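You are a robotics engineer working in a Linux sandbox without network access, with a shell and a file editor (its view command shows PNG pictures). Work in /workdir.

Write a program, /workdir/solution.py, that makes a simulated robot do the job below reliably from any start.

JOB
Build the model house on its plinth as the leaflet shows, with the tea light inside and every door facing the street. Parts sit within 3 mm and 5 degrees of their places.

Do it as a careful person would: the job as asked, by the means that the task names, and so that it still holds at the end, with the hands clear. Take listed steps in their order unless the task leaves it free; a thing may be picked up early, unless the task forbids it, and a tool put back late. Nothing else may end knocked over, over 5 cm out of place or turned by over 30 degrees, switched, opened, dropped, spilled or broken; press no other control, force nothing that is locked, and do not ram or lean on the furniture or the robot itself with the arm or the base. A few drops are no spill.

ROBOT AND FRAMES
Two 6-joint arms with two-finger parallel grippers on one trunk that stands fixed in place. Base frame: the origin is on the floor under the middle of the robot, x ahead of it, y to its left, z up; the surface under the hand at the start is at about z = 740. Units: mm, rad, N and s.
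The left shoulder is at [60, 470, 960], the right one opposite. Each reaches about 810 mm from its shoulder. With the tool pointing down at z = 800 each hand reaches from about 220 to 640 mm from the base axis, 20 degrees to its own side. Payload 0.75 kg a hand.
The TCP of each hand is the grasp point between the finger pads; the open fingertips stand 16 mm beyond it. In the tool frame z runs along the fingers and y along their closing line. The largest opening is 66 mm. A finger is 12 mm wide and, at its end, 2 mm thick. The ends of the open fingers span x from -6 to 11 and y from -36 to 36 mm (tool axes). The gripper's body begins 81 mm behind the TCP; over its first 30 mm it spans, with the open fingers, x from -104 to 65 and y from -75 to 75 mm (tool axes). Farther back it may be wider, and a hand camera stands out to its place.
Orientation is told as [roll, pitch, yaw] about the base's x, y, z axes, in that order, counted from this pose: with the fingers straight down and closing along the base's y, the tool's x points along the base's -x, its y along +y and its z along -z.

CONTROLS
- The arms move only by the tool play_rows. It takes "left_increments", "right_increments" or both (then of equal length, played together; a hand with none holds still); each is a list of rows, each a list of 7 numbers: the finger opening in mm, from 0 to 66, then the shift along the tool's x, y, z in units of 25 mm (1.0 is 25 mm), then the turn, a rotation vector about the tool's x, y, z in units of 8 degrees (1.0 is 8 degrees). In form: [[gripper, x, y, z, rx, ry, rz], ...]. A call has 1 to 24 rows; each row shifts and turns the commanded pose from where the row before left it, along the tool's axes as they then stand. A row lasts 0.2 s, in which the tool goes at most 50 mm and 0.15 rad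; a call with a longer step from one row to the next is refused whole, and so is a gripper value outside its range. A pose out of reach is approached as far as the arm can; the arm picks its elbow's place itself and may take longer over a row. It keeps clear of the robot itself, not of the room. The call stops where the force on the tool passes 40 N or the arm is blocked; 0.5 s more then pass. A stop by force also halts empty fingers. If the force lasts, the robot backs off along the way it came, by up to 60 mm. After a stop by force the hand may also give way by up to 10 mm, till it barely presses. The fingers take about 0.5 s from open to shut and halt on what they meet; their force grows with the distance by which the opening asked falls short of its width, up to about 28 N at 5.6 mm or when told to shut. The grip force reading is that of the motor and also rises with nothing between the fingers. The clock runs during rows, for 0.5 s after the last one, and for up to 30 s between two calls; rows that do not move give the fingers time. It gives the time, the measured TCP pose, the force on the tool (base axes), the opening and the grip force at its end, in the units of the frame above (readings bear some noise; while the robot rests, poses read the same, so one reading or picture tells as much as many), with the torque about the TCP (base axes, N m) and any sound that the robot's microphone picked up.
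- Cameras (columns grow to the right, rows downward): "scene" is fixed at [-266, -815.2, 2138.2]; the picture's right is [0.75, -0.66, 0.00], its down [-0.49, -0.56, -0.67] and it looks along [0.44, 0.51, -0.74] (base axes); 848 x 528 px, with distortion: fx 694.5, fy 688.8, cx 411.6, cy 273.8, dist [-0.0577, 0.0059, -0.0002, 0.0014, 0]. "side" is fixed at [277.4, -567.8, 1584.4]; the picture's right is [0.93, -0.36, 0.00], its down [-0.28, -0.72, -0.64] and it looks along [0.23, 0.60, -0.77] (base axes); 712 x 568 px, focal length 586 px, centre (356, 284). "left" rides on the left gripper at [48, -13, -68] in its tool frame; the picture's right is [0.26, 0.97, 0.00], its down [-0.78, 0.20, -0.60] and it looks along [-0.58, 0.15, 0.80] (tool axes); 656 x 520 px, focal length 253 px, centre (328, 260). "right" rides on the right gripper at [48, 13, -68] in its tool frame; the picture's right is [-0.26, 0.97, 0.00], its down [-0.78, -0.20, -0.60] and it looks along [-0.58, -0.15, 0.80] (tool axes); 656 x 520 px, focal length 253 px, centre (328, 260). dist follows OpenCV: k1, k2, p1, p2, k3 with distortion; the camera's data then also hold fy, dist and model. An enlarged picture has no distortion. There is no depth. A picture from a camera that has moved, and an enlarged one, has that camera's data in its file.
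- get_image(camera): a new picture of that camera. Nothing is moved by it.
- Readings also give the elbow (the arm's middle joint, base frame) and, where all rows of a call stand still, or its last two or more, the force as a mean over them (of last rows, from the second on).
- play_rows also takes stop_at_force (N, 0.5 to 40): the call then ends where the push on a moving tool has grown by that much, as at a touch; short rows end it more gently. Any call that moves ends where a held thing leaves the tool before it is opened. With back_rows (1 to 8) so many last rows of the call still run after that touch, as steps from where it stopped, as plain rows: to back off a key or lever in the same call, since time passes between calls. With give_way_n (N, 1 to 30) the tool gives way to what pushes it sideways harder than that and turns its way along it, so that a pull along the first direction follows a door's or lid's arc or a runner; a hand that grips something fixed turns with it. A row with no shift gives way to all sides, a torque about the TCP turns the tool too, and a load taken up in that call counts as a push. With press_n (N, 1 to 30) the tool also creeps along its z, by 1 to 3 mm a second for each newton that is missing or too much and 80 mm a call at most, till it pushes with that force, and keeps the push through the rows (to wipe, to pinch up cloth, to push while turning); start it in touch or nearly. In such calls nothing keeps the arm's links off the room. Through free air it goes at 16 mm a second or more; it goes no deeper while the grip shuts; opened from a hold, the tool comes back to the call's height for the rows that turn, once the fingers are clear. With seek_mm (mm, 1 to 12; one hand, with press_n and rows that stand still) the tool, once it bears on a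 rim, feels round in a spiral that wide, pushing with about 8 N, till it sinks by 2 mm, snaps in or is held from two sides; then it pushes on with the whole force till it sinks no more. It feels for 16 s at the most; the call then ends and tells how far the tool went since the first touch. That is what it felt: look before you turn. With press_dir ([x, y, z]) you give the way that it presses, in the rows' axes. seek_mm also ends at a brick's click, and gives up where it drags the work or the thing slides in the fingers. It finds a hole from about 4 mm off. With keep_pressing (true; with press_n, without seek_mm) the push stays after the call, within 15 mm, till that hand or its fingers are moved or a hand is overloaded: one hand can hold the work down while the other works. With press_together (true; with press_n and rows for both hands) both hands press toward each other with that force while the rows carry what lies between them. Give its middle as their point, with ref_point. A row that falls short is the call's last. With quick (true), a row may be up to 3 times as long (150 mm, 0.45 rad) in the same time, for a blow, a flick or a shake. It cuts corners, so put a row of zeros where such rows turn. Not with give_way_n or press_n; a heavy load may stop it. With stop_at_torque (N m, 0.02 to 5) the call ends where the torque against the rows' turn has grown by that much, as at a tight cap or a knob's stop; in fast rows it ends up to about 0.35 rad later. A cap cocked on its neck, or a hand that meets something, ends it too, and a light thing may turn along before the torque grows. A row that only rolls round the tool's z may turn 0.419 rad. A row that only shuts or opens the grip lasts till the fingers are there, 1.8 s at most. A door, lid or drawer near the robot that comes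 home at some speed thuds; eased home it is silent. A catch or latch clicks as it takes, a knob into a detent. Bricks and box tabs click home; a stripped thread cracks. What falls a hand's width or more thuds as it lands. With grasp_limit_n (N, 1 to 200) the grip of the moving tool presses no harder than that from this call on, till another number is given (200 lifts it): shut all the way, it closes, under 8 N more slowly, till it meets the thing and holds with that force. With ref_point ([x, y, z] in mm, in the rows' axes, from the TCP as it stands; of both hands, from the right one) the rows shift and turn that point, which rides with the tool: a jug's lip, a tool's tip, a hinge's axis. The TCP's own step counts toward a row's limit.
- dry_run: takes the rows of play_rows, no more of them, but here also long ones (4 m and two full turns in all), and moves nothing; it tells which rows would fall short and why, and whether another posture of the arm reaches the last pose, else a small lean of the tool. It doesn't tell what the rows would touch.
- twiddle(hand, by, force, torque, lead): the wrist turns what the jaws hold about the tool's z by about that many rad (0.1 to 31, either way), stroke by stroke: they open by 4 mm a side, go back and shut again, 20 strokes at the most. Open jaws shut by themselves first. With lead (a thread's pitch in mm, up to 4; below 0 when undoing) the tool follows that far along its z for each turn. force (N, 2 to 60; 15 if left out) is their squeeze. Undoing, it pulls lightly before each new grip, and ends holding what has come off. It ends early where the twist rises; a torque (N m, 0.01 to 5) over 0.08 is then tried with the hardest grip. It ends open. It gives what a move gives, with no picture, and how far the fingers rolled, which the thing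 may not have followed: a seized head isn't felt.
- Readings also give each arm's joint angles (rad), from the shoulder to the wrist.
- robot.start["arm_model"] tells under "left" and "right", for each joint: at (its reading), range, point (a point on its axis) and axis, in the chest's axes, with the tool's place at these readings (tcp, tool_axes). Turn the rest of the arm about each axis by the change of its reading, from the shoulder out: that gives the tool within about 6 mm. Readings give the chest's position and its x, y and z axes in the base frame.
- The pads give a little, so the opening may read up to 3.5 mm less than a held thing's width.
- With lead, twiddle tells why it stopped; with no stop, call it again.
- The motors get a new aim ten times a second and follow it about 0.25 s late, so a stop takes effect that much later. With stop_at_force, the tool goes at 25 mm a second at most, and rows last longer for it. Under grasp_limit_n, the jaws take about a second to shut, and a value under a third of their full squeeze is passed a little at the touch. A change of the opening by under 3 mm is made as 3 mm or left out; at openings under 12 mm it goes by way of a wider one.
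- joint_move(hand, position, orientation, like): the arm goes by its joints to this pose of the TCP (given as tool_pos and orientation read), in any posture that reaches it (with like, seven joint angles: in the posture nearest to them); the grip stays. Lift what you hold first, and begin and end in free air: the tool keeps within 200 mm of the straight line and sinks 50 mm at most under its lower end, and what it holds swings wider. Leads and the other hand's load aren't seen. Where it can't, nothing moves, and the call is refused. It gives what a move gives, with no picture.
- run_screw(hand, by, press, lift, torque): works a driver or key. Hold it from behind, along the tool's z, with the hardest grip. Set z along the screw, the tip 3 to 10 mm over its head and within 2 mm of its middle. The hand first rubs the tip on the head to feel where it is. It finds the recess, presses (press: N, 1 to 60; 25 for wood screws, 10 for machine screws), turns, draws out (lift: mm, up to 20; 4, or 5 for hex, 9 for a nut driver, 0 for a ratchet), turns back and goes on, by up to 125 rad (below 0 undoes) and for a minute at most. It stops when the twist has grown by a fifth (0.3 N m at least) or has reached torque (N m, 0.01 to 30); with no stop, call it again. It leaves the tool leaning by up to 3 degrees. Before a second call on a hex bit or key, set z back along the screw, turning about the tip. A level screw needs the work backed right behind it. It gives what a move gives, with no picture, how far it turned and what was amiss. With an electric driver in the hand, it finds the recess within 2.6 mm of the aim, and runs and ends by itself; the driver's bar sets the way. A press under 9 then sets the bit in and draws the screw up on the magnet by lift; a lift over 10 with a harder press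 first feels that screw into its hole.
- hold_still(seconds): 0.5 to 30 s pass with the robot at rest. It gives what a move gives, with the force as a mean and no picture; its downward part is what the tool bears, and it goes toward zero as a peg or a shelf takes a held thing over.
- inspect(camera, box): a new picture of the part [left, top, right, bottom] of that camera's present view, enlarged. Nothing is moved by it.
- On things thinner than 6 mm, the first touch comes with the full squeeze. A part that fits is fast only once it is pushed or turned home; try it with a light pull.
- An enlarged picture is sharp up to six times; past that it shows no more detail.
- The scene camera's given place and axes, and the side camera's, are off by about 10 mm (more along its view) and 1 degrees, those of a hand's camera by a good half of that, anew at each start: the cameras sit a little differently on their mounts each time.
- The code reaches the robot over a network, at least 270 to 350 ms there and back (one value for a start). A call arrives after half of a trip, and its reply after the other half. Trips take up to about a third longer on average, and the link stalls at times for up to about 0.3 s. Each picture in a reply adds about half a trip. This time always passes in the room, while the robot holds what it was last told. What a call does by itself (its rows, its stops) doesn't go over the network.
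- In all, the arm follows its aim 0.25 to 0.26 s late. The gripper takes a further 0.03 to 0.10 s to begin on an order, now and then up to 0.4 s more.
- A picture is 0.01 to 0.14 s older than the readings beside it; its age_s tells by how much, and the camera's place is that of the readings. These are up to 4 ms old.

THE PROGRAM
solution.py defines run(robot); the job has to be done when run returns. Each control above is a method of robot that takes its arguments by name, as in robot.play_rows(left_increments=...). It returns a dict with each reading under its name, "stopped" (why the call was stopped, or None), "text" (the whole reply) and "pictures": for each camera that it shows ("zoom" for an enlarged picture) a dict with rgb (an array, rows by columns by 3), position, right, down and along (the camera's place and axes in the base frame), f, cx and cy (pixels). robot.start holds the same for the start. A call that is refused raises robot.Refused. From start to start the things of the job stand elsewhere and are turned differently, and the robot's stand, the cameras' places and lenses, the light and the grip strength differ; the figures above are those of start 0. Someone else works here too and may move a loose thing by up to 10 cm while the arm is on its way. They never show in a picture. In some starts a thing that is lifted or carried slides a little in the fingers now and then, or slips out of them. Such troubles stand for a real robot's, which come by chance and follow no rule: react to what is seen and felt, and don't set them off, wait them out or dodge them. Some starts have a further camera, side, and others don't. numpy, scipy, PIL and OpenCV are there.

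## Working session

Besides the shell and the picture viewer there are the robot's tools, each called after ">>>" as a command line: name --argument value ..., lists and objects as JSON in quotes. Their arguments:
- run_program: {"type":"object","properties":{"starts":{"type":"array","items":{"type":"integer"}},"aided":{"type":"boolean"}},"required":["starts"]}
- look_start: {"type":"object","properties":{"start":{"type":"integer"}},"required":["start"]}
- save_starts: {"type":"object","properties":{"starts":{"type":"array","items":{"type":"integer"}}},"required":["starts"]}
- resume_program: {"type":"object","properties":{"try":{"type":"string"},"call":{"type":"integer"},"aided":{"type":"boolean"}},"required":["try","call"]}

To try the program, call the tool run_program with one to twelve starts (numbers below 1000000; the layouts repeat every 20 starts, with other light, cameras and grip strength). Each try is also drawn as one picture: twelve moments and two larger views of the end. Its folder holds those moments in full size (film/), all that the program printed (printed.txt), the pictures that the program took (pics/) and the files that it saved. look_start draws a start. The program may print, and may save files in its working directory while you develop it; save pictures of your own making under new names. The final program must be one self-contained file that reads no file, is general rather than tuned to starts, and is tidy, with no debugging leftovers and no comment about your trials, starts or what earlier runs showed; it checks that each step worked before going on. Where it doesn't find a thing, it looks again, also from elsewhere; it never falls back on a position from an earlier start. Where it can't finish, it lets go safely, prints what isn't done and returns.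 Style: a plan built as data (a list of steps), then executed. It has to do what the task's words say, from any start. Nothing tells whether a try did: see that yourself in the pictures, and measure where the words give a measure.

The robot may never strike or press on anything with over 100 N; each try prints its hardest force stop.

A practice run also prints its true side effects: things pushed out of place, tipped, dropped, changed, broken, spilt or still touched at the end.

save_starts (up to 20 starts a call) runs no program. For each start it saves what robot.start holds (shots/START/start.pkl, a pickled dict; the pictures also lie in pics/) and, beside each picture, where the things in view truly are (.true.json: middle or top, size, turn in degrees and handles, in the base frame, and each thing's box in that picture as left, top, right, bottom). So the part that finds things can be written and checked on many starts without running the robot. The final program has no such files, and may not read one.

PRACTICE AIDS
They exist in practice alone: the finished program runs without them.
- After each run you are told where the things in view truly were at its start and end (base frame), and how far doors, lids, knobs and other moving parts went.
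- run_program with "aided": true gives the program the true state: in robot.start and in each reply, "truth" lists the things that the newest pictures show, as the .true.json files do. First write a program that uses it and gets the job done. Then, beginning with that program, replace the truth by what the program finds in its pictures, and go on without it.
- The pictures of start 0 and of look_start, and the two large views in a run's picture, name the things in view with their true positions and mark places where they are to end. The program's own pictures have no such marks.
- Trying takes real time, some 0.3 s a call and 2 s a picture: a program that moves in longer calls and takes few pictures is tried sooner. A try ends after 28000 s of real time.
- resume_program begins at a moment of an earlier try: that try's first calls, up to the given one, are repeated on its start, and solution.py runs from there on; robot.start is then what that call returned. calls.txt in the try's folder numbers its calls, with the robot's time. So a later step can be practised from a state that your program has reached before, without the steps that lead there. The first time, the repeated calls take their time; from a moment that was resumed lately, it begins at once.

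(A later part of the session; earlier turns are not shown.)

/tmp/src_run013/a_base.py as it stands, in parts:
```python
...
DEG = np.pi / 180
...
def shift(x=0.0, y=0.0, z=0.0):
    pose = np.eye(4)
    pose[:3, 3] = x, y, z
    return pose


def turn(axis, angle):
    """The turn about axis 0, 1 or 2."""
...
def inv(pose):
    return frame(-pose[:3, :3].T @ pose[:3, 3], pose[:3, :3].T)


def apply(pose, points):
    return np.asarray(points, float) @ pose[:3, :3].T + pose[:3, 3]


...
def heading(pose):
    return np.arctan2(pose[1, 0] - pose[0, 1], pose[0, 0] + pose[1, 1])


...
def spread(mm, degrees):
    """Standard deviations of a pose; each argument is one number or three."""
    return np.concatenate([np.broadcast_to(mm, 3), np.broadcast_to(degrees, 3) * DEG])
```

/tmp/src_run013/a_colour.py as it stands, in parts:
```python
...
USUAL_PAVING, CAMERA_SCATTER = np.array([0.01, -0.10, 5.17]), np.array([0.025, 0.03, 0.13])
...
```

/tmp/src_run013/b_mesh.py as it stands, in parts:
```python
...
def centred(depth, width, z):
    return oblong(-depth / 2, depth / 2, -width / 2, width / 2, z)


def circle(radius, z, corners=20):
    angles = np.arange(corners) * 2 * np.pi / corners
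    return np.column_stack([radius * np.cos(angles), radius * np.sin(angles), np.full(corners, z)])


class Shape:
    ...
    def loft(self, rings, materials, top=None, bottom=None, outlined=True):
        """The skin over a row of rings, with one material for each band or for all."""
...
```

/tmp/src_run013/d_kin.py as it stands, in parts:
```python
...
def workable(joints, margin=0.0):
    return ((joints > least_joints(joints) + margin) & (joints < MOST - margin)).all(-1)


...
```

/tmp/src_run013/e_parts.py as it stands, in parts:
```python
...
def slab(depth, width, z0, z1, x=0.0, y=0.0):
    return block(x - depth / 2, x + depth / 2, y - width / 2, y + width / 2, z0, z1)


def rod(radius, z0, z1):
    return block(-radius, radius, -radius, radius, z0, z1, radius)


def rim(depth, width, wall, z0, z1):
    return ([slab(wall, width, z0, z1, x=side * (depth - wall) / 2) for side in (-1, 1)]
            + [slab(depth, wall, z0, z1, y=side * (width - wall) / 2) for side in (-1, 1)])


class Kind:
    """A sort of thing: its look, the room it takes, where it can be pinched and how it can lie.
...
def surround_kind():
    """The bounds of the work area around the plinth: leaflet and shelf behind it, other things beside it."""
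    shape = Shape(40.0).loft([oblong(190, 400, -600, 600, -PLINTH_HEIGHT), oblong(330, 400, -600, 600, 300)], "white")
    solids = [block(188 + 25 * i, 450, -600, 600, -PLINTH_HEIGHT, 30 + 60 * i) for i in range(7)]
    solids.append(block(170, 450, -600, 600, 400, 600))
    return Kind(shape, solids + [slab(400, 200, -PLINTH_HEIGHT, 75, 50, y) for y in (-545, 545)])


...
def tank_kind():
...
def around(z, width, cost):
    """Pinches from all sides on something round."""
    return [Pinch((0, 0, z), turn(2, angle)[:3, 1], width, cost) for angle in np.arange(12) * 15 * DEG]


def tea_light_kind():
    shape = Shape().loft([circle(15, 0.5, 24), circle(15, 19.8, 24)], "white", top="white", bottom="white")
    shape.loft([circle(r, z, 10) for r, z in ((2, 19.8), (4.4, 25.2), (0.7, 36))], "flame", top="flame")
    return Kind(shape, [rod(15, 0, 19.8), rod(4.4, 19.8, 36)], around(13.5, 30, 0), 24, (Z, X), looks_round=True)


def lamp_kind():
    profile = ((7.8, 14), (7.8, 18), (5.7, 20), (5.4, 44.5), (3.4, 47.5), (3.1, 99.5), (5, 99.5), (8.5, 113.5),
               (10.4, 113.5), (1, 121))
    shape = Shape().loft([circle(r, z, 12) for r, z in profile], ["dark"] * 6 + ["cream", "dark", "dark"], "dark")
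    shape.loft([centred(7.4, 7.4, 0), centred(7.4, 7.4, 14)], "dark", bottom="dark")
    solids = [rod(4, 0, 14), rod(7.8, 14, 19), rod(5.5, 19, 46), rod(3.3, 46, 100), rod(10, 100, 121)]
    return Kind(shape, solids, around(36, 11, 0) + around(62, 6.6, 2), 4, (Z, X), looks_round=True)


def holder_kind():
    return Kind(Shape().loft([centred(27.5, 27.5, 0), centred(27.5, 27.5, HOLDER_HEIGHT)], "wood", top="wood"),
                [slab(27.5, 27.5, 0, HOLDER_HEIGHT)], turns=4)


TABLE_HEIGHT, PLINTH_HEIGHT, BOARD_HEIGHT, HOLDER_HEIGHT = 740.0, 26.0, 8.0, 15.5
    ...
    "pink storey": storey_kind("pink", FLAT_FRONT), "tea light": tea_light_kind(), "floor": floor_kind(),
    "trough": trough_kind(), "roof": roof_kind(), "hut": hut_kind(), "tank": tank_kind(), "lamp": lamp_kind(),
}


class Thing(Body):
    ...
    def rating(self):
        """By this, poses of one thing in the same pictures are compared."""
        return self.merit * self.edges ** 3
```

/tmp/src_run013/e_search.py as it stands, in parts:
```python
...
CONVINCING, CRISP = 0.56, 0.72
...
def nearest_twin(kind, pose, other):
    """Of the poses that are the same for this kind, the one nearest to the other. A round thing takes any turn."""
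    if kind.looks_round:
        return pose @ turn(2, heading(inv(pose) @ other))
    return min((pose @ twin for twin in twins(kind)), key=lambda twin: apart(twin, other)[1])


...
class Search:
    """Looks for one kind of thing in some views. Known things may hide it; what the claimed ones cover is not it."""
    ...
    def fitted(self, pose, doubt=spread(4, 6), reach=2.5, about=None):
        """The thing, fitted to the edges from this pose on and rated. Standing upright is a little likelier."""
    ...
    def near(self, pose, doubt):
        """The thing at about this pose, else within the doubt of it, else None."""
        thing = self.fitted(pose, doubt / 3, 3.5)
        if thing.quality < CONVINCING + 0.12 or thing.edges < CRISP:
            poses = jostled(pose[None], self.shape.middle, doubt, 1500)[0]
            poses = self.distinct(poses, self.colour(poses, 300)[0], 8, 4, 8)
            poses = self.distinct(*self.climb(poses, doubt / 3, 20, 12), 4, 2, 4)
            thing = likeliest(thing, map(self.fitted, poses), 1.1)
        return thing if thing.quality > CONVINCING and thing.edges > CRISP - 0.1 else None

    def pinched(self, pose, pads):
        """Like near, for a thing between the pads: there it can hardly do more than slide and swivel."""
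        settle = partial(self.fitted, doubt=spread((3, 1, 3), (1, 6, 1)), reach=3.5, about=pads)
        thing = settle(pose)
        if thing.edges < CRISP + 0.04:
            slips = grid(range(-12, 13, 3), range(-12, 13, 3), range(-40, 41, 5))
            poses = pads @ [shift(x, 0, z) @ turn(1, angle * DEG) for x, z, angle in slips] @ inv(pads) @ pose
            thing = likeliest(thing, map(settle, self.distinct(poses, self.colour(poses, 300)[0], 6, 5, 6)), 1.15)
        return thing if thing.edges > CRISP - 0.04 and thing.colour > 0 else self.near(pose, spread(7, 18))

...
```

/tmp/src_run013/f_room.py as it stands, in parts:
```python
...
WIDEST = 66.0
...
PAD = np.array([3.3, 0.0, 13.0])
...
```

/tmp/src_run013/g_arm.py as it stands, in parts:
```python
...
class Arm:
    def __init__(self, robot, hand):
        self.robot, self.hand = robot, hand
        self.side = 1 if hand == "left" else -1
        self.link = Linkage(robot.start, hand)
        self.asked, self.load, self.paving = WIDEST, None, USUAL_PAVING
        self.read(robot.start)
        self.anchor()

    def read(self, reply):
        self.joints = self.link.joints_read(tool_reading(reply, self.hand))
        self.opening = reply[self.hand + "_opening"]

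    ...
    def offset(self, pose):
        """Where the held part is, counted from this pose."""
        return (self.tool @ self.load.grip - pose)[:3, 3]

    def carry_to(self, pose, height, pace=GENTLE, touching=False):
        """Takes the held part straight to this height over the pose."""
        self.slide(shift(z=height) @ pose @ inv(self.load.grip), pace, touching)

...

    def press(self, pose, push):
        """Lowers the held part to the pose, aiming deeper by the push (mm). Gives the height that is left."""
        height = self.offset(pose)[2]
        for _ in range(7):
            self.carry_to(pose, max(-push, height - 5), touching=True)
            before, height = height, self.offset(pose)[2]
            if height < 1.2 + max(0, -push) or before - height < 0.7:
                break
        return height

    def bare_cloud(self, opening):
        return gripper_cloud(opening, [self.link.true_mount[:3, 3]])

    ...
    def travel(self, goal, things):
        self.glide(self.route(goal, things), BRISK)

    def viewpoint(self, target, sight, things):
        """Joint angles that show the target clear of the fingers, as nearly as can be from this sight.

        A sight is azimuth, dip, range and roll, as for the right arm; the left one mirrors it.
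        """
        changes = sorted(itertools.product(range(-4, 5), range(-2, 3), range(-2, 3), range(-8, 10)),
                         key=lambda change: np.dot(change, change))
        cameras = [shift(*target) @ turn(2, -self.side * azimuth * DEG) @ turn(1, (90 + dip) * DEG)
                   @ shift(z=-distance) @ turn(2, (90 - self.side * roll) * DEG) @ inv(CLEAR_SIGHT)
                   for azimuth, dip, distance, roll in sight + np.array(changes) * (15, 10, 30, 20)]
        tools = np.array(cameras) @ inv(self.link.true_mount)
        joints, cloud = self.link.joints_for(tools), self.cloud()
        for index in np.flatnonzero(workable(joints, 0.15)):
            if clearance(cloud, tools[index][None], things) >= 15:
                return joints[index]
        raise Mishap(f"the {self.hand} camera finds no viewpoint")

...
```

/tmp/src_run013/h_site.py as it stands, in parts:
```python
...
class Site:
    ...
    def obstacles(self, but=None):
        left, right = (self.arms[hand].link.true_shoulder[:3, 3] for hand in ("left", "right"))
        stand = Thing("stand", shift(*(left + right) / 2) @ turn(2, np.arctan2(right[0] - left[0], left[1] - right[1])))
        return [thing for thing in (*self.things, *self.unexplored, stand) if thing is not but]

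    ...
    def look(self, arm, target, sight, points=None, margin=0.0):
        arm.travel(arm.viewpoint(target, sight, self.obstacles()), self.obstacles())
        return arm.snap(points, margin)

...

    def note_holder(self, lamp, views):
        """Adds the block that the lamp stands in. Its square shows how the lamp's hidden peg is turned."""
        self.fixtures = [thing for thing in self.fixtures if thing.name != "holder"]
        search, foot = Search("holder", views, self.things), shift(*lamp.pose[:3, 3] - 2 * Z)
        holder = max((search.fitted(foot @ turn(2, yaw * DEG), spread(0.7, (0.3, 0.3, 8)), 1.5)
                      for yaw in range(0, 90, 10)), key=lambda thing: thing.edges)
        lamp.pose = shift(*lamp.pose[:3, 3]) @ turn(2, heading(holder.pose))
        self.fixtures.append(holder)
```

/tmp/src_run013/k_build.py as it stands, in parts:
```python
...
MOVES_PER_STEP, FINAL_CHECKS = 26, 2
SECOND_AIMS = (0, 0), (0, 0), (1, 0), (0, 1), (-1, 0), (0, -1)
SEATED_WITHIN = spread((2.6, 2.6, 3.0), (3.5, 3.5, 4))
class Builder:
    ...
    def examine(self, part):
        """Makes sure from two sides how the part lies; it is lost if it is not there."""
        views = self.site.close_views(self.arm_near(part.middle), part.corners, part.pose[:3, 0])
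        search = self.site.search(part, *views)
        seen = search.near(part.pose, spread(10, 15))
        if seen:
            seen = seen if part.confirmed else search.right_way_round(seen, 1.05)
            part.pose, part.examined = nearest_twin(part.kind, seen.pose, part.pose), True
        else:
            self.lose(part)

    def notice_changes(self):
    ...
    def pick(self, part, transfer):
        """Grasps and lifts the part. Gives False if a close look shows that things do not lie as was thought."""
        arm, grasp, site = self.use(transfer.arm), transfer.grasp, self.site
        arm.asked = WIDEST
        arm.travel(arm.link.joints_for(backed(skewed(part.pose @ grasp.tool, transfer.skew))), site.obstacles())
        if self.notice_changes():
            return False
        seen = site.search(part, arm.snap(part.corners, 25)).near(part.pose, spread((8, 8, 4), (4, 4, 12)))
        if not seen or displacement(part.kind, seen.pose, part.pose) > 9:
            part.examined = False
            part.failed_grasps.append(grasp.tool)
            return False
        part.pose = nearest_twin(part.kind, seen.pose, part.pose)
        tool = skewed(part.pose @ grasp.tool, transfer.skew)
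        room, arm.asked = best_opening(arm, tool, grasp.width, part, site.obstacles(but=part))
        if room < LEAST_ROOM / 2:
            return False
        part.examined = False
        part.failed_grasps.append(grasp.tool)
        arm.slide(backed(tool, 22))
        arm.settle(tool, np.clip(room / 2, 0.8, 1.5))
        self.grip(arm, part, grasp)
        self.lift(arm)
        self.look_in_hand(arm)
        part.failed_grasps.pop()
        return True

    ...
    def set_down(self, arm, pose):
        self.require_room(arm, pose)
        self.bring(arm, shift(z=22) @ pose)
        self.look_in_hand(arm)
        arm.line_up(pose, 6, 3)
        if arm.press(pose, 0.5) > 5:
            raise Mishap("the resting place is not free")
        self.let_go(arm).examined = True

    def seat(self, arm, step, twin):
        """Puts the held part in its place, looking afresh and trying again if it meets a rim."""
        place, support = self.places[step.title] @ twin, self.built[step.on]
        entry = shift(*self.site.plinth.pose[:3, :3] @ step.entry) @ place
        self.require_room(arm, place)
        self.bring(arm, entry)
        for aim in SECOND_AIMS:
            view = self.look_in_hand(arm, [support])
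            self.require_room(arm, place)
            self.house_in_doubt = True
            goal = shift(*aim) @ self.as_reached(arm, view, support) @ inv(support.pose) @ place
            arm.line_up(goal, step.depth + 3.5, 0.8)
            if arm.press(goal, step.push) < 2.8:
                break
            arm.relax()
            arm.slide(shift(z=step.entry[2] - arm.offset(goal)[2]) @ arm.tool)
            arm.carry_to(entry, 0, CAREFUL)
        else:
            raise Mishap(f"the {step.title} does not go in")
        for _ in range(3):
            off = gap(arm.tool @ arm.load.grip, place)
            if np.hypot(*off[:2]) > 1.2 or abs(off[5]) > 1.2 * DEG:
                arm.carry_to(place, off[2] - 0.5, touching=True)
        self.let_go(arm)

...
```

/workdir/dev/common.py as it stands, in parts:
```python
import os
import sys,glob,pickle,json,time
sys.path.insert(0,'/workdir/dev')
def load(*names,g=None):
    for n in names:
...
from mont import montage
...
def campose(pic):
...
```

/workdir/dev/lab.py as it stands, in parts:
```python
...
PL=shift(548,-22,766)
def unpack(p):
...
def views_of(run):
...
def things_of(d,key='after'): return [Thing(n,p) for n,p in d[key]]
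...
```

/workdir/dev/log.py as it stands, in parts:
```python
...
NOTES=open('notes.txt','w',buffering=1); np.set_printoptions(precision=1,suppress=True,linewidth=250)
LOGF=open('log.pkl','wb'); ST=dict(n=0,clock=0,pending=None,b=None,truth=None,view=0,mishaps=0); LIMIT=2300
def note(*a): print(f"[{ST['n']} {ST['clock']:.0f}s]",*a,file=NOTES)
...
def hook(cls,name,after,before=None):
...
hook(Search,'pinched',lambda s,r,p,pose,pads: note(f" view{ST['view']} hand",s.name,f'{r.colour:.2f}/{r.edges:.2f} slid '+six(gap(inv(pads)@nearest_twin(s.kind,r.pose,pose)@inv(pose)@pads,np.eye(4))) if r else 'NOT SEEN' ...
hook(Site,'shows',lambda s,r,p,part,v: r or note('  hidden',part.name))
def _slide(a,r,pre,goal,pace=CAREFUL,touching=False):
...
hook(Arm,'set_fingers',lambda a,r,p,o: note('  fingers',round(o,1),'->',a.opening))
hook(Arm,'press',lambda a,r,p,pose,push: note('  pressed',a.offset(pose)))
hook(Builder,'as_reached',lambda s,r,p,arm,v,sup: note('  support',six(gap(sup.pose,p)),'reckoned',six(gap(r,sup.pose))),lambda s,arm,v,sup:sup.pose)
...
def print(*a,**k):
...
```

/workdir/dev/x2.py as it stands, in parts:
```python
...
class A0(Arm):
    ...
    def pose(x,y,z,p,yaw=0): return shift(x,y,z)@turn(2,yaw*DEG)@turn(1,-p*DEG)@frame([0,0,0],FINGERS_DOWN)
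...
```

```bash
cd /workdir && cat dev/h4.py dev/h5.py dev/sum.py dev/n.sh dev/build.py
```

```text
from lab import *
V=pickle.load(open('/tmp/lamp3.pkl','rb'))
def peg(a,c):
    s=Shape(1.0).loft([centred(a-2*c,a-2*c,0),centred(a,a,c),centred(a,a,14)],'dark',bottom='dark').loft([circle(7.8,z,12) for z in(14,18)],'dark','dark','dark',False)
    KINDS['peg']=Kind(s,[rod(4,0,14)],turns=4)
for a,c in (7.4,1.2),(7.8,1.2),(7.8,1.6),(8.1,1.4):
    peg(a,c); out=[]; es=[]
    for i in 165,166,167,170,185,186,188,190,199,201,203,204,211,213:
        d=V.get(i)
        if not d or not d['held']: continue
        v=unpack(d); T=things_of(d); S=Search('peg',[v],T[:-1]); p=T[-1].pose
        R=[S.fitted(p@turn(2,y*DEG),spread(0.5,(0.3,0.3,6)),1.0,p) for y in range(-40,50,10)]; r=max(R,key=lambda r:r.edges)
        t=[t for t in d['truth'] if t['name']=='street lamp'][0]; err=(heading(PL@inv(T[0].pose)@r.pose)/DEG-t['yaw']+45)%90-45
        out.append(f"{i}:{err:.0f}({r.edges:.2f}/{R[4].edges:.2f})"); es.append(r.edges)
    print(a,c,np.mean(es).round(3),*out)
from lab import *
D=[]
for run in sorted(glob.glob('runs/013*')):
    V=views_of(run.split('/')[-1]); ids=[i for i,d in V.items() if d['held'] and d['after'][-1][0]=='lamp']
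    if ids: D.append((run[14:],[V[i] for i in range(ids[0]-5,ids[0]+2)]))
pickle.dump(D,open('/tmp/lamps.pkl','wb'))
ims=[]
for s,L in D[:4]:
    for d in (L[1],L[-1]):
        v=unpack(d); T=things_of(d); t=[t for t in T if t.name=='lamp'][0]; k=2.5 if d['held'] else 2
        c=v.project(apply(t.pose,[0,0,25 if d['held'] else 58]))[0]; im=draw(v,[Outline(v,t,T)],k); im=np.pad(im,((400,400),(400,400),(0,0)))
        x,y=(c*k+400).astype(int); ims.append(im[y-330:y+330,x-110:x+110])
cv2.imwrite('/tmp/m.png',np.hstack(ims)[...,::-1])
import sys,re,glob
for d in sorted(sum((glob.glob(f'/workdir/runs/{a}*') for a in sys.argv[1:]),[])):
    steps=[]; odd=[]
    for l in open(d+'/notes.txt'):
        m=re.match(r'\[(\d+) (\d+)s\] *(.*)',l)
        if not m: continue
        n,t,x=int(m[1]),int(m[2]),m[3]
        if x.startswith('PLAN'):
            title=x[5:x.index(' :')]
            if not steps or steps[-1][0]!=title: steps.append([title,''])
            steps[-1][1]+='F' if 'FINAL' in x else 'm'
        elif x.startswith('pressed') and steps and 'F' in steps[-1][1]:
            h=float(x[9:-1].split()[2]); steps[-1][1]+='.' if h<2.8 else f'({h:.0f})'
        elif re.search('LOSE|TURNED|NOT SEEN|NOT IN PLACE|STOP|Mishap|CHECKED|SOUND|Error',x):
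            x=re.sub(r'\s+',' ',x.replace('PRINT Mishap:','!').replace('; the commanded pose is now the measured one',''))
            if not x.startswith('! stopped'): odd.append(f'{n}:{x[:90]}')
    print(d.split('/')[-1],t,'s |',' '.join(f"{a.split()[0][:4]}{a.split()[-1][0] if ' ' in a else ''}:{b}" for a,b in steps)); print('     ','; '.join(odd[:16]))
#!/bin/bash
awk -v a=$2 -v b=$3 '{match($0,/^\[[0-9]+/); k=substr($0,2,RLENGTH-1)+0} k>=a && k<=b' /workdir/runs/$1/notes.txt | grep -v "${X:-   slide}" | cut -c1-${4:-170}
import glob,sys
files=sorted(glob.glob('/workdir/src/*.py'))+['/workdir/dev/'+a for a in sys.argv[1:]]
open('/workdir/solution.py','w').write('\n\n'.join(open(f).read() for f in files))
```

```bash
cd /workdir && python3 - <<'EOF'
import re
def sub(f,a,b,n=1):
    s=open('src/'+f).read(); assert s.count(a)>=1,(f,a); assert n!=1 or s.count(a)==1,(f,a,s.count(a)); open('src/'+f,'w').write(s.replace(a,b))
# 1 walls
sub('e_parts.py','''    """The bounds of the work area around the plinth: leaflet and shelf behind it, other things beside it."""''','''    """The bounds of the work area: leaflet and shelf behind the plinth, other things and then walls beside it."""''')
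sub('e_parts.py','''    return Kind(shape, solids + [slab(400, 200, -PLINTH_HEIGHT, 75, 50, y) for y in (-545, 545)])''','''    solids += [slab(400, 200, -PLINTH_HEIGHT, 75, 50, y) for y in (-545, 545)]
    return Kind(shape, solids + [slab(1400, 200, -PLINTH_HEIGHT, 700, -250, y) for y in (-715, 715)])''')
# 2 shunned viewpoints
sub('g_arm.py','''        self.asked, self.load, self.paving = WIDEST, None, USUAL_PAVING
''','''        self.asked, self.load, self.paving = WIDEST, None, USUAL_PAVING
        self.shunned = []
''')
sub('g_arm.py','''        for index in np.flatnonzero(workable(joints, 0.15)):
''','''        usable = workable(joints, 0.15)
        for blocked in self.shunned:
            usable &= np.abs(joints - blocked)[:, :5].max(1) > 0.3
        for index in np.flatnonzero(usable):
''')
sub('h_site.py','''        arm.travel(arm.viewpoint(target, sight, self.obstacles()), self.obstacles())
        return''','''        """A picture of the target. A viewpoint that the arm fails to reach stays shunned."""
        goal = arm.viewpoint(target, sight, self.obstacles())
        arm.shunned.append(goal)
        arm.travel(goal, self.obstacles())
        arm.shunned.pop()
        return''')
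# 3/4 lamp
s=open('src/e_parts.py').read()
a=s.index('def lamp_kind'); b=s.index('def holder_kind')
s=s[:a]+'''def peg_shape(spacing):
    return Shape(spacing).loft([centred(5.4, 5.4, 0), centred(7.8, 7.8, 1.2), centred(7.8, 7.8, 14)], "dark",
                               bottom="dark")


def peg_kind():
    """The lamp's square foot, the only piece of it that shows how it is turned."""
    collar = [circle(7.9, z, 12) for z in (14, 18)]
    return Kind(peg_shape(1.0).loft(collar, "dark", "dark", "dark", outlined=False), [rod(4, 0, 14)], turns=4)


def lamp_kind():
    profile = ((7.9, 14), (7.9, 18), (5.9, 20), (5.8, 44.5), (3.5, 47.5), (3.3, 99.5), (5, 99.5), (8.5, 113.5),
               (10.4, 113.5), (1, 121))
    shape = peg_shape(2.5).loft([circle(r, z, 12) for r, z in profile], ["dark"] * 6 + ["cream", "dark", "dark"],
                                top="dark", bottom="dark")
    solids = [rod(4, 0, 14), rod(7.8, 14, 19), rod(5.5, 19, 46), rod(3.3, 46, 100), rod(10, 100, 121)]
    return Kind(shape, solids, around(36, 11, 0) + around(62, 6.6, 6), 4, (Z, X), looks_round=True)


'''+s[b:]
open('src/e_parts.py','w').write(s)
sub('e_parts.py','''"tank": tank_kind(), "lamp": lamp_kind(),
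''','''"tank": tank_kind(), "lamp": lamp_kind(),
    "peg": peg_kind(),
''')
sub('h_site.py','''    def note_holder(self, lamp, views):''','''    def note_peg(self, lamp, views):
        """Turns the lamp about its own axis till its square peg is as the views show it, if they do."""
        search = Search("peg", views, [thing for thing in self.things if thing is not lamp])
        peg = max((search.fitted(lamp.pose @ turn(2, roll * DEG), spread(0.5, (0.3, 0.3, 6)), 1.0, lamp.pose)
                   for roll in range(-40, 50, 10)), key=lambda thing: thing.edges)
        if peg.edges > CRISP:
            lamp.pose = lamp.pose @ turn(2, heading(inv(lamp.pose) @ peg.pose))

    def note_holder(self, lamp, views):''')
sub('k_build.py','''            part.pose, part.examined = nearest_twin(part.kind, seen.pose, part.pose), True
''','''            part.pose, part.examined = nearest_twin(part.kind, seen.pose, part.pose), True
            if part.name == "lamp" and part.pose[2, 2] < 0.9:
                self.site.note_peg(part, views)
''')
sub('k_build.py','''        part.pose = nearest_twin(part.kind, seen.pose, part.pose)
        arm.load = arm.load._replace''','''        part.pose = nearest_twin(part.kind, seen.pose, part.pose)
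        if part.name == "lamp":
            self.site.note_peg(part, [view])
        arm.load = arm.load._replace''')
# 5 press
s=open('src/g_arm.py').read()
a=s.index('    def press('); b=s.index('    def bare_cloud')
s=s[:a]+'''    def press(self, pose, push, rim=np.inf):
        """Lowers the held part to the pose, aiming deeper by the push (mm). Gives the height that is left.

        Where it sticks, the aim goes deeper still; but only a little as long as it may be resting on the rim.
        """
        height, extra = self.offset(pose)[2], 0
        for _ in range(11):
            self.carry_to(pose, max(-push, height - 5) - extra, touching=True)
            before, height = height, self.offset(pose)[2]
            extra = extra + 3 if before - height < 0.7 else max(0, extra - (before - height))
            if height < 1.2 + max(0, -push) or extra > (3 if height > 0.7 * rim or push < 0 else 9):
                break
        return height

'''+s[b:]
open('src/g_arm.py','w').write(s)
sub('k_build.py','''            if arm.press(goal, step.push) < 2.8:''','''            if arm.press(goal, step.push, step.depth) < max(2.8, 0.45 * step.depth):''')
sub('k_build.py','''        if arm.press(pose, 0.5) > 5:''','''        if arm.press(pose, 0.5, 0) > 5:''')
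sub('k_build.py','''            arm.press(pose, 0.5)
''','''            arm.press(pose, 0.5, 0)
''')
sub('g_arm.py','def press(self, pose, push, rim=np.inf):','def press(self, pose, push, rim):')
# 6
sub('k_build.py','SECOND_AIMS = (0, 0), (0, 0), (1, 0), (0, 1), (-1, 0), (0, -1)','AIMS = np.concatenate([np.zeros((2, 3)), circle(1.5, 0, 6)[[0, 3, 1, 4, 2, 5]]])')
sub('k_build.py','for aim in SECOND_AIMS:','for aim in AIMS:')
# 7 tea
sub('e_parts.py','''    shape = Shape().loft([circle(15, 0.5, 24), circle(15, 19.8, 24)], "white", top="white", bottom="white")
    shape.loft([circle(r, z, 10) for r, z in ((2, 19.8), (4.4, 25.2), (0.7, 36))], "flame", top="flame")
    return Kind(shape, [rod(15, 0, 19.8), rod(4.4, 19.8, 36)], around(13.5, 30, 0), 24, (Z, X), looks_round=True)''','''    shape = Shape().loft([circle(14.8, 0.5, 24), circle(14.8, 19.4, 24)], "white", top="white", bottom="white")
    shape.loft([circle(r, z, 10) for r, z in ((2, 19.4), (4.4, 25.2), (0.7, 36))], "flame", top="flame")
    return Kind(shape, [rod(14.8, 0, 19.4), rod(4.4, 19.4, 36)], around(13.5, 29.5, 0), 24, (Z, X), looks_round=True)''')
# 8 shade
sub('e_search.py','''        return thing if thing.edges > CRISP - 0.04 and thing.colour > 0 else''','''        return thing if thing.edges > CRISP - 0.04 else''')
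sub('e_search.py','''        return thing if thing.quality > CONVINCING and thing.edges > CRISP - 0.1 else None''','''        return thing if thing.edges > CRISP + (-0.1 if thing.quality > CONVINCING else 0.05) else None''')
sub('e_parts.py','return self.merit * self.edges ** 3','return (max(self.merit, 0) + 500) * self.edges ** 3')
s=open('dev/log.py').read()
s=s.replace("LIMIT=2300","LIMIT=3000").replace("lambda a,r,p,pose,push: note('  pressed'","lambda a,r,p,pose,push,rim: note('  pressed'")
s=s.replace("hook(Site,'shows'","hook(Site,'note_peg',lambda s,r,p,l,v: note('  peg roll',round(heading(inv(p)@l.pose)/DEG,1)),lambda s,l,v:l.pose)\nhook(Site,'shows'")
open('dev/log.py','w').write(s)
EOF
python3 dev/build.py log.py && cat dev/lab.py dev/h1.py dev/h2.py
```

```text
from common import *
load('a_','b_','c_','d_','e_','f_','g_','h_','i_','j_',g=globals())
NAMES={'flower trough':'trough','balcony floor':'floor','roof terrace':'roof','stair hut':'hut','water tank':'tank','street lamp':'lamp','storey board':'board','balcony board':'board'}
def truth(s):
    T={}
    for f in sorted(glob.glob(f'/workdir/shots/{s%20}/pics/*.true.json')):
        for t in json.load(open(f))['things']: T[(t['name'],tuple(t['centre']))]=t
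    out=[]
    for t in T.values():
        n=NAMES.get(t['name'],t['name'])
        if n not in KINDS: continue
        k=KINDS[n]; c=np.array(t['centre']); mid=k.shape.middle.copy()
        if n=='floor': mid[2]=11.75
        if n in('hut','tank','trough'): mid[2]=t['size'][2]/2
        if n=='board': c[2]=744
        th=Thing(n,shift(*c)@turn(2,(t['yaw']+90)*DEG)@shift(*-mid)); th.tilt=t.get('tilt',0); th.centre=c; out.append(th)
        if n=='lamp': h=Thing('holder',th.pose@shift(z=-2)); h.tilt=0; h.centre=h.middle; out.append(h)
    return out
def mkview(link,p):
    v=View(p['pic'],link.camera(p['joints']),screens=[(FINGER_SCREEN,inv(link.true_mount)@s) for s in finger_seats(p['opening'])]); v.joints=p['joints']; v.h=p['h']; v.tag=p['tag']; return v
PL=shift(548,-22,766)
def unpack(p):
    v=View(p['pic'],p['pose'],screens=[(FINGER_SCREEN,s) for s in p['seats']],paving=p['paving']); return v
KIT=['shop storey','teal storey','pink storey','trough','trough','tea light','hut','tank','lamp','roof','floor','floor']
def overlay(v,things,k=1):
    return draw(v,[Outline(v,t,things) for t in things if t.name not in('surround','unexplored')],k)
def views_of(run):
    out={}
    with open(f'/workdir/runs/{run}/log.pkl','rb') as f:
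        while True:
            try: d=pickle.load(f)
            except EOFError: break
            if 'pic' in d: out[d['i']]=d
    return out
def things_of(d,key='after'): return [Thing(n,p) for n,p in d[key]]
def plot(series,w=260,h=200,title=''):
    im=np.full((h,w,3),255,np.uint8); xs=np.concatenate([s[0] for s in series]); ys=np.concatenate([s[1] for s in series])
    x0,x1,y0,y1=xs.min(),xs.max()+1e-9,ys.min(),ys.max()+1e-9
    cols=[(200,0,0),(0,150,0),(0,0,220),(0,160,200),(180,0,180),(120,120,0)]
    for (x,y),c in zip(series,cols*3):
        p=np.column_stack([10+(np.array(x)-x0)/(x1-x0)*(w-20),h-10-(np.array(y)-y0)/(y1-y0)*(h-40)]).astype(np.int32)
        cv2.polylines(im,[p],False,c,1,cv2.LINE_AA)
        for u in p: cv2.circle(im,tuple(map(int,u)),1,c,-1)
    cv2.putText(im,f'{title} x{x0:.0f}..{x1:.0f} y{y0:.0f}..{y1:.0f}',(2,14),0,0.42,(0,0,0),1,cv2.LINE_AA); return im
from lab import *
# in-hand fits on logged views
import re
for a in sys.argv[1:]:
    run,idx=a.split(':'); V=views_of(run)
    ids=[i for i in V if V[i]['held']] if idx=='all' else map(int,idx.split(','))
    link=Linkage(pickle.load(open('shots/0/start.pkl','rb')),'right')
    for i in ids:
        d=V[i]; v=unpack(d); T=things_of(d,'before'); part=T[-1]; old=things_of(d)[-1]
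        tool=v.pose@(d['seats'][0]+d['seats'][1]@np.diag([1.,-1,1,1]))/2; pads=tool@shift(*PAD); t0=time.time()
        r=Search(part.name,[v],T[:-1]).pinched(part.pose,pads)
        f=lambda p:gap(inv(pads)@nearest_twin(part.kind,p,part.pose)@inv(part.pose)@pads,np.eye(4))/[1,1,1,DEG,DEG,DEG]
        if not r: print(run[-2:],i,part.name,'NONE'); continue
        if idx!='all' or np.abs(f(r.pose)-f(old.pose)).max()>2 or r.edges<0.72: print(run[-2:],i,part.name,f'{r.colour:.2f}/{r.edges:.2f}',f(r.pose).round(1),'old',f(old.pose).round(1),f'{time.time()-t0:.1f}s')
from lab import *
import collections
# in-hand estimate vs truth, at the house
E=collections.defaultdict(list)
for run in sorted(glob.glob('runs/'+sys.argv[1]+'*')):
    V=views_of(run.split('/')[-1]); last=None
    for i,d in V.items():
        if not d['held']: last=None; continue
        W=PL@inv(d['before'][0][1]); n,p=d['after'][-1]; me=Thing(n,W@p)
        mid=me.shape.middle.copy()
        if n=='floor': mid[2]=11.75
        c=apply(me.pose,mid)
        if abs(c[1]+22)>60 or c[0]<480: continue
        t=[t for t in d['truth'] if NAMES.get(t['name'],t['name'])==n and np.linalg.norm(t['centre']-c)<8]
        if t and last is None: e=c-t[0]['centre']; last=1; E[n].append(f"{run[14:]}{d['hand'][0]}({e[0]:.1f} {e[1]:.1f} {e[2]:.1f})")
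for n in E: print(n,*E[n])
```

```bash
cd /workdir && cat > dev/h6.py <<'EOF'
from lab import *
# lamp in hand: position and roll vs truth
for run in sorted(glob.glob('runs/'+sys.argv[1]+'*')):
    V=views_of(run.split('/')[-1]); out=[]
    for i,d in V.items():
        if not d['held'] or d['after'][-1][0]!='lamp': continue
        v=unpack(d); T=things_of(d,'before'); part=T[-1]
        tool=v.pose@(d['seats'][0]+d['seats'][1]@np.diag([1.,-1,1,1]))/2; pads=tool@shift(*PAD)
        r=Search('lamp',[v],T[:-1]).pinched(part.pose,pads)
        if not r: out.append(f'{i}:NONE'); continue
        part.pose=nearest_twin(part.kind,r.pose,part.pose); p0=part.pose
        s=Site({}); s.parts=T[:-1]; s.note_peg(part,[v])
        W=PL@inv(T[0].pose); t=[t for t in d['truth'] if t['name']=='street lamp']
        if not t: continue
        t=t[0]; e=apply(W@part.pose,part.shape.middle)-t['centre']; f=lambda p:(heading(W@p)/DEG-t['yaw']+45)%90-45
        out.append(f"{i}:{r.edges:.2f}({e[0]:.1f} {e[1]:.1f} {e[2]:.1f}) roll {f(p0):.0f}>{f(part.pose):.0f}")
    print(run[9:],*out[:9],sep='; ')
EOF
python3 dev/h6.py 013
```

```text
start0; 162:0.78(0.2 0.7 0.1) roll 0>-1; 163:0.80(-0.4 0.5 0.2) roll 0>-1; 164:0.79(-0.3 0.1 0.3) roll 1>-0
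start10; 165:0.78(-0.2 0.3 -0.4) roll 1>-1; 166:0.77(-0.1 0.7 -0.2) roll 1>-1
start11; 180:0.78(0.3 -0.1 -0.3) roll 1>0; 181:0.77(0.2 -0.2 0.1) roll -0>-4
start13; 163:0.80(0.1 -0.5 -0.3) roll -1>-0; 164:0.79(-0.4 -0.4 -0.7) roll -2>-1; 165:0.80(-0.2 -0.5 -0.1) roll -1>-0
start15
start3; 165:0.81(0.7 -0.7 1.2) roll -0>1; 166:0.81(-0.2 -1.7 0.6) roll -1>-0; 167:0.81(-0.2 -1.2 0.3) roll 0>1; 168:0.79(-0.1 -2.1 0.6) roll 2>-0; 169:0.79(-0.9 -2.0 0.6) roll 5>-3; 170:0.79(-0.9 -2.5 0.8) roll 5>-2; 171:0.80(-0.4 -2.3 1.5) roll 4>-3; 184:0.80(0.2 0.4 0.3) roll 18>20; 185:0.76(-1.0 0.3 0.5) roll -3>1
start7; 142:0.81(-0.4 0.7 -0.3) roll -0>-1; 143:0.77(0.0 -0.1 -0.2) roll 4>0
start8; 146:0.82(-0.5 -0.4 0.2) roll 0>0; 147:0.80(-0.2 -0.7 0.3) roll 1>-1
```

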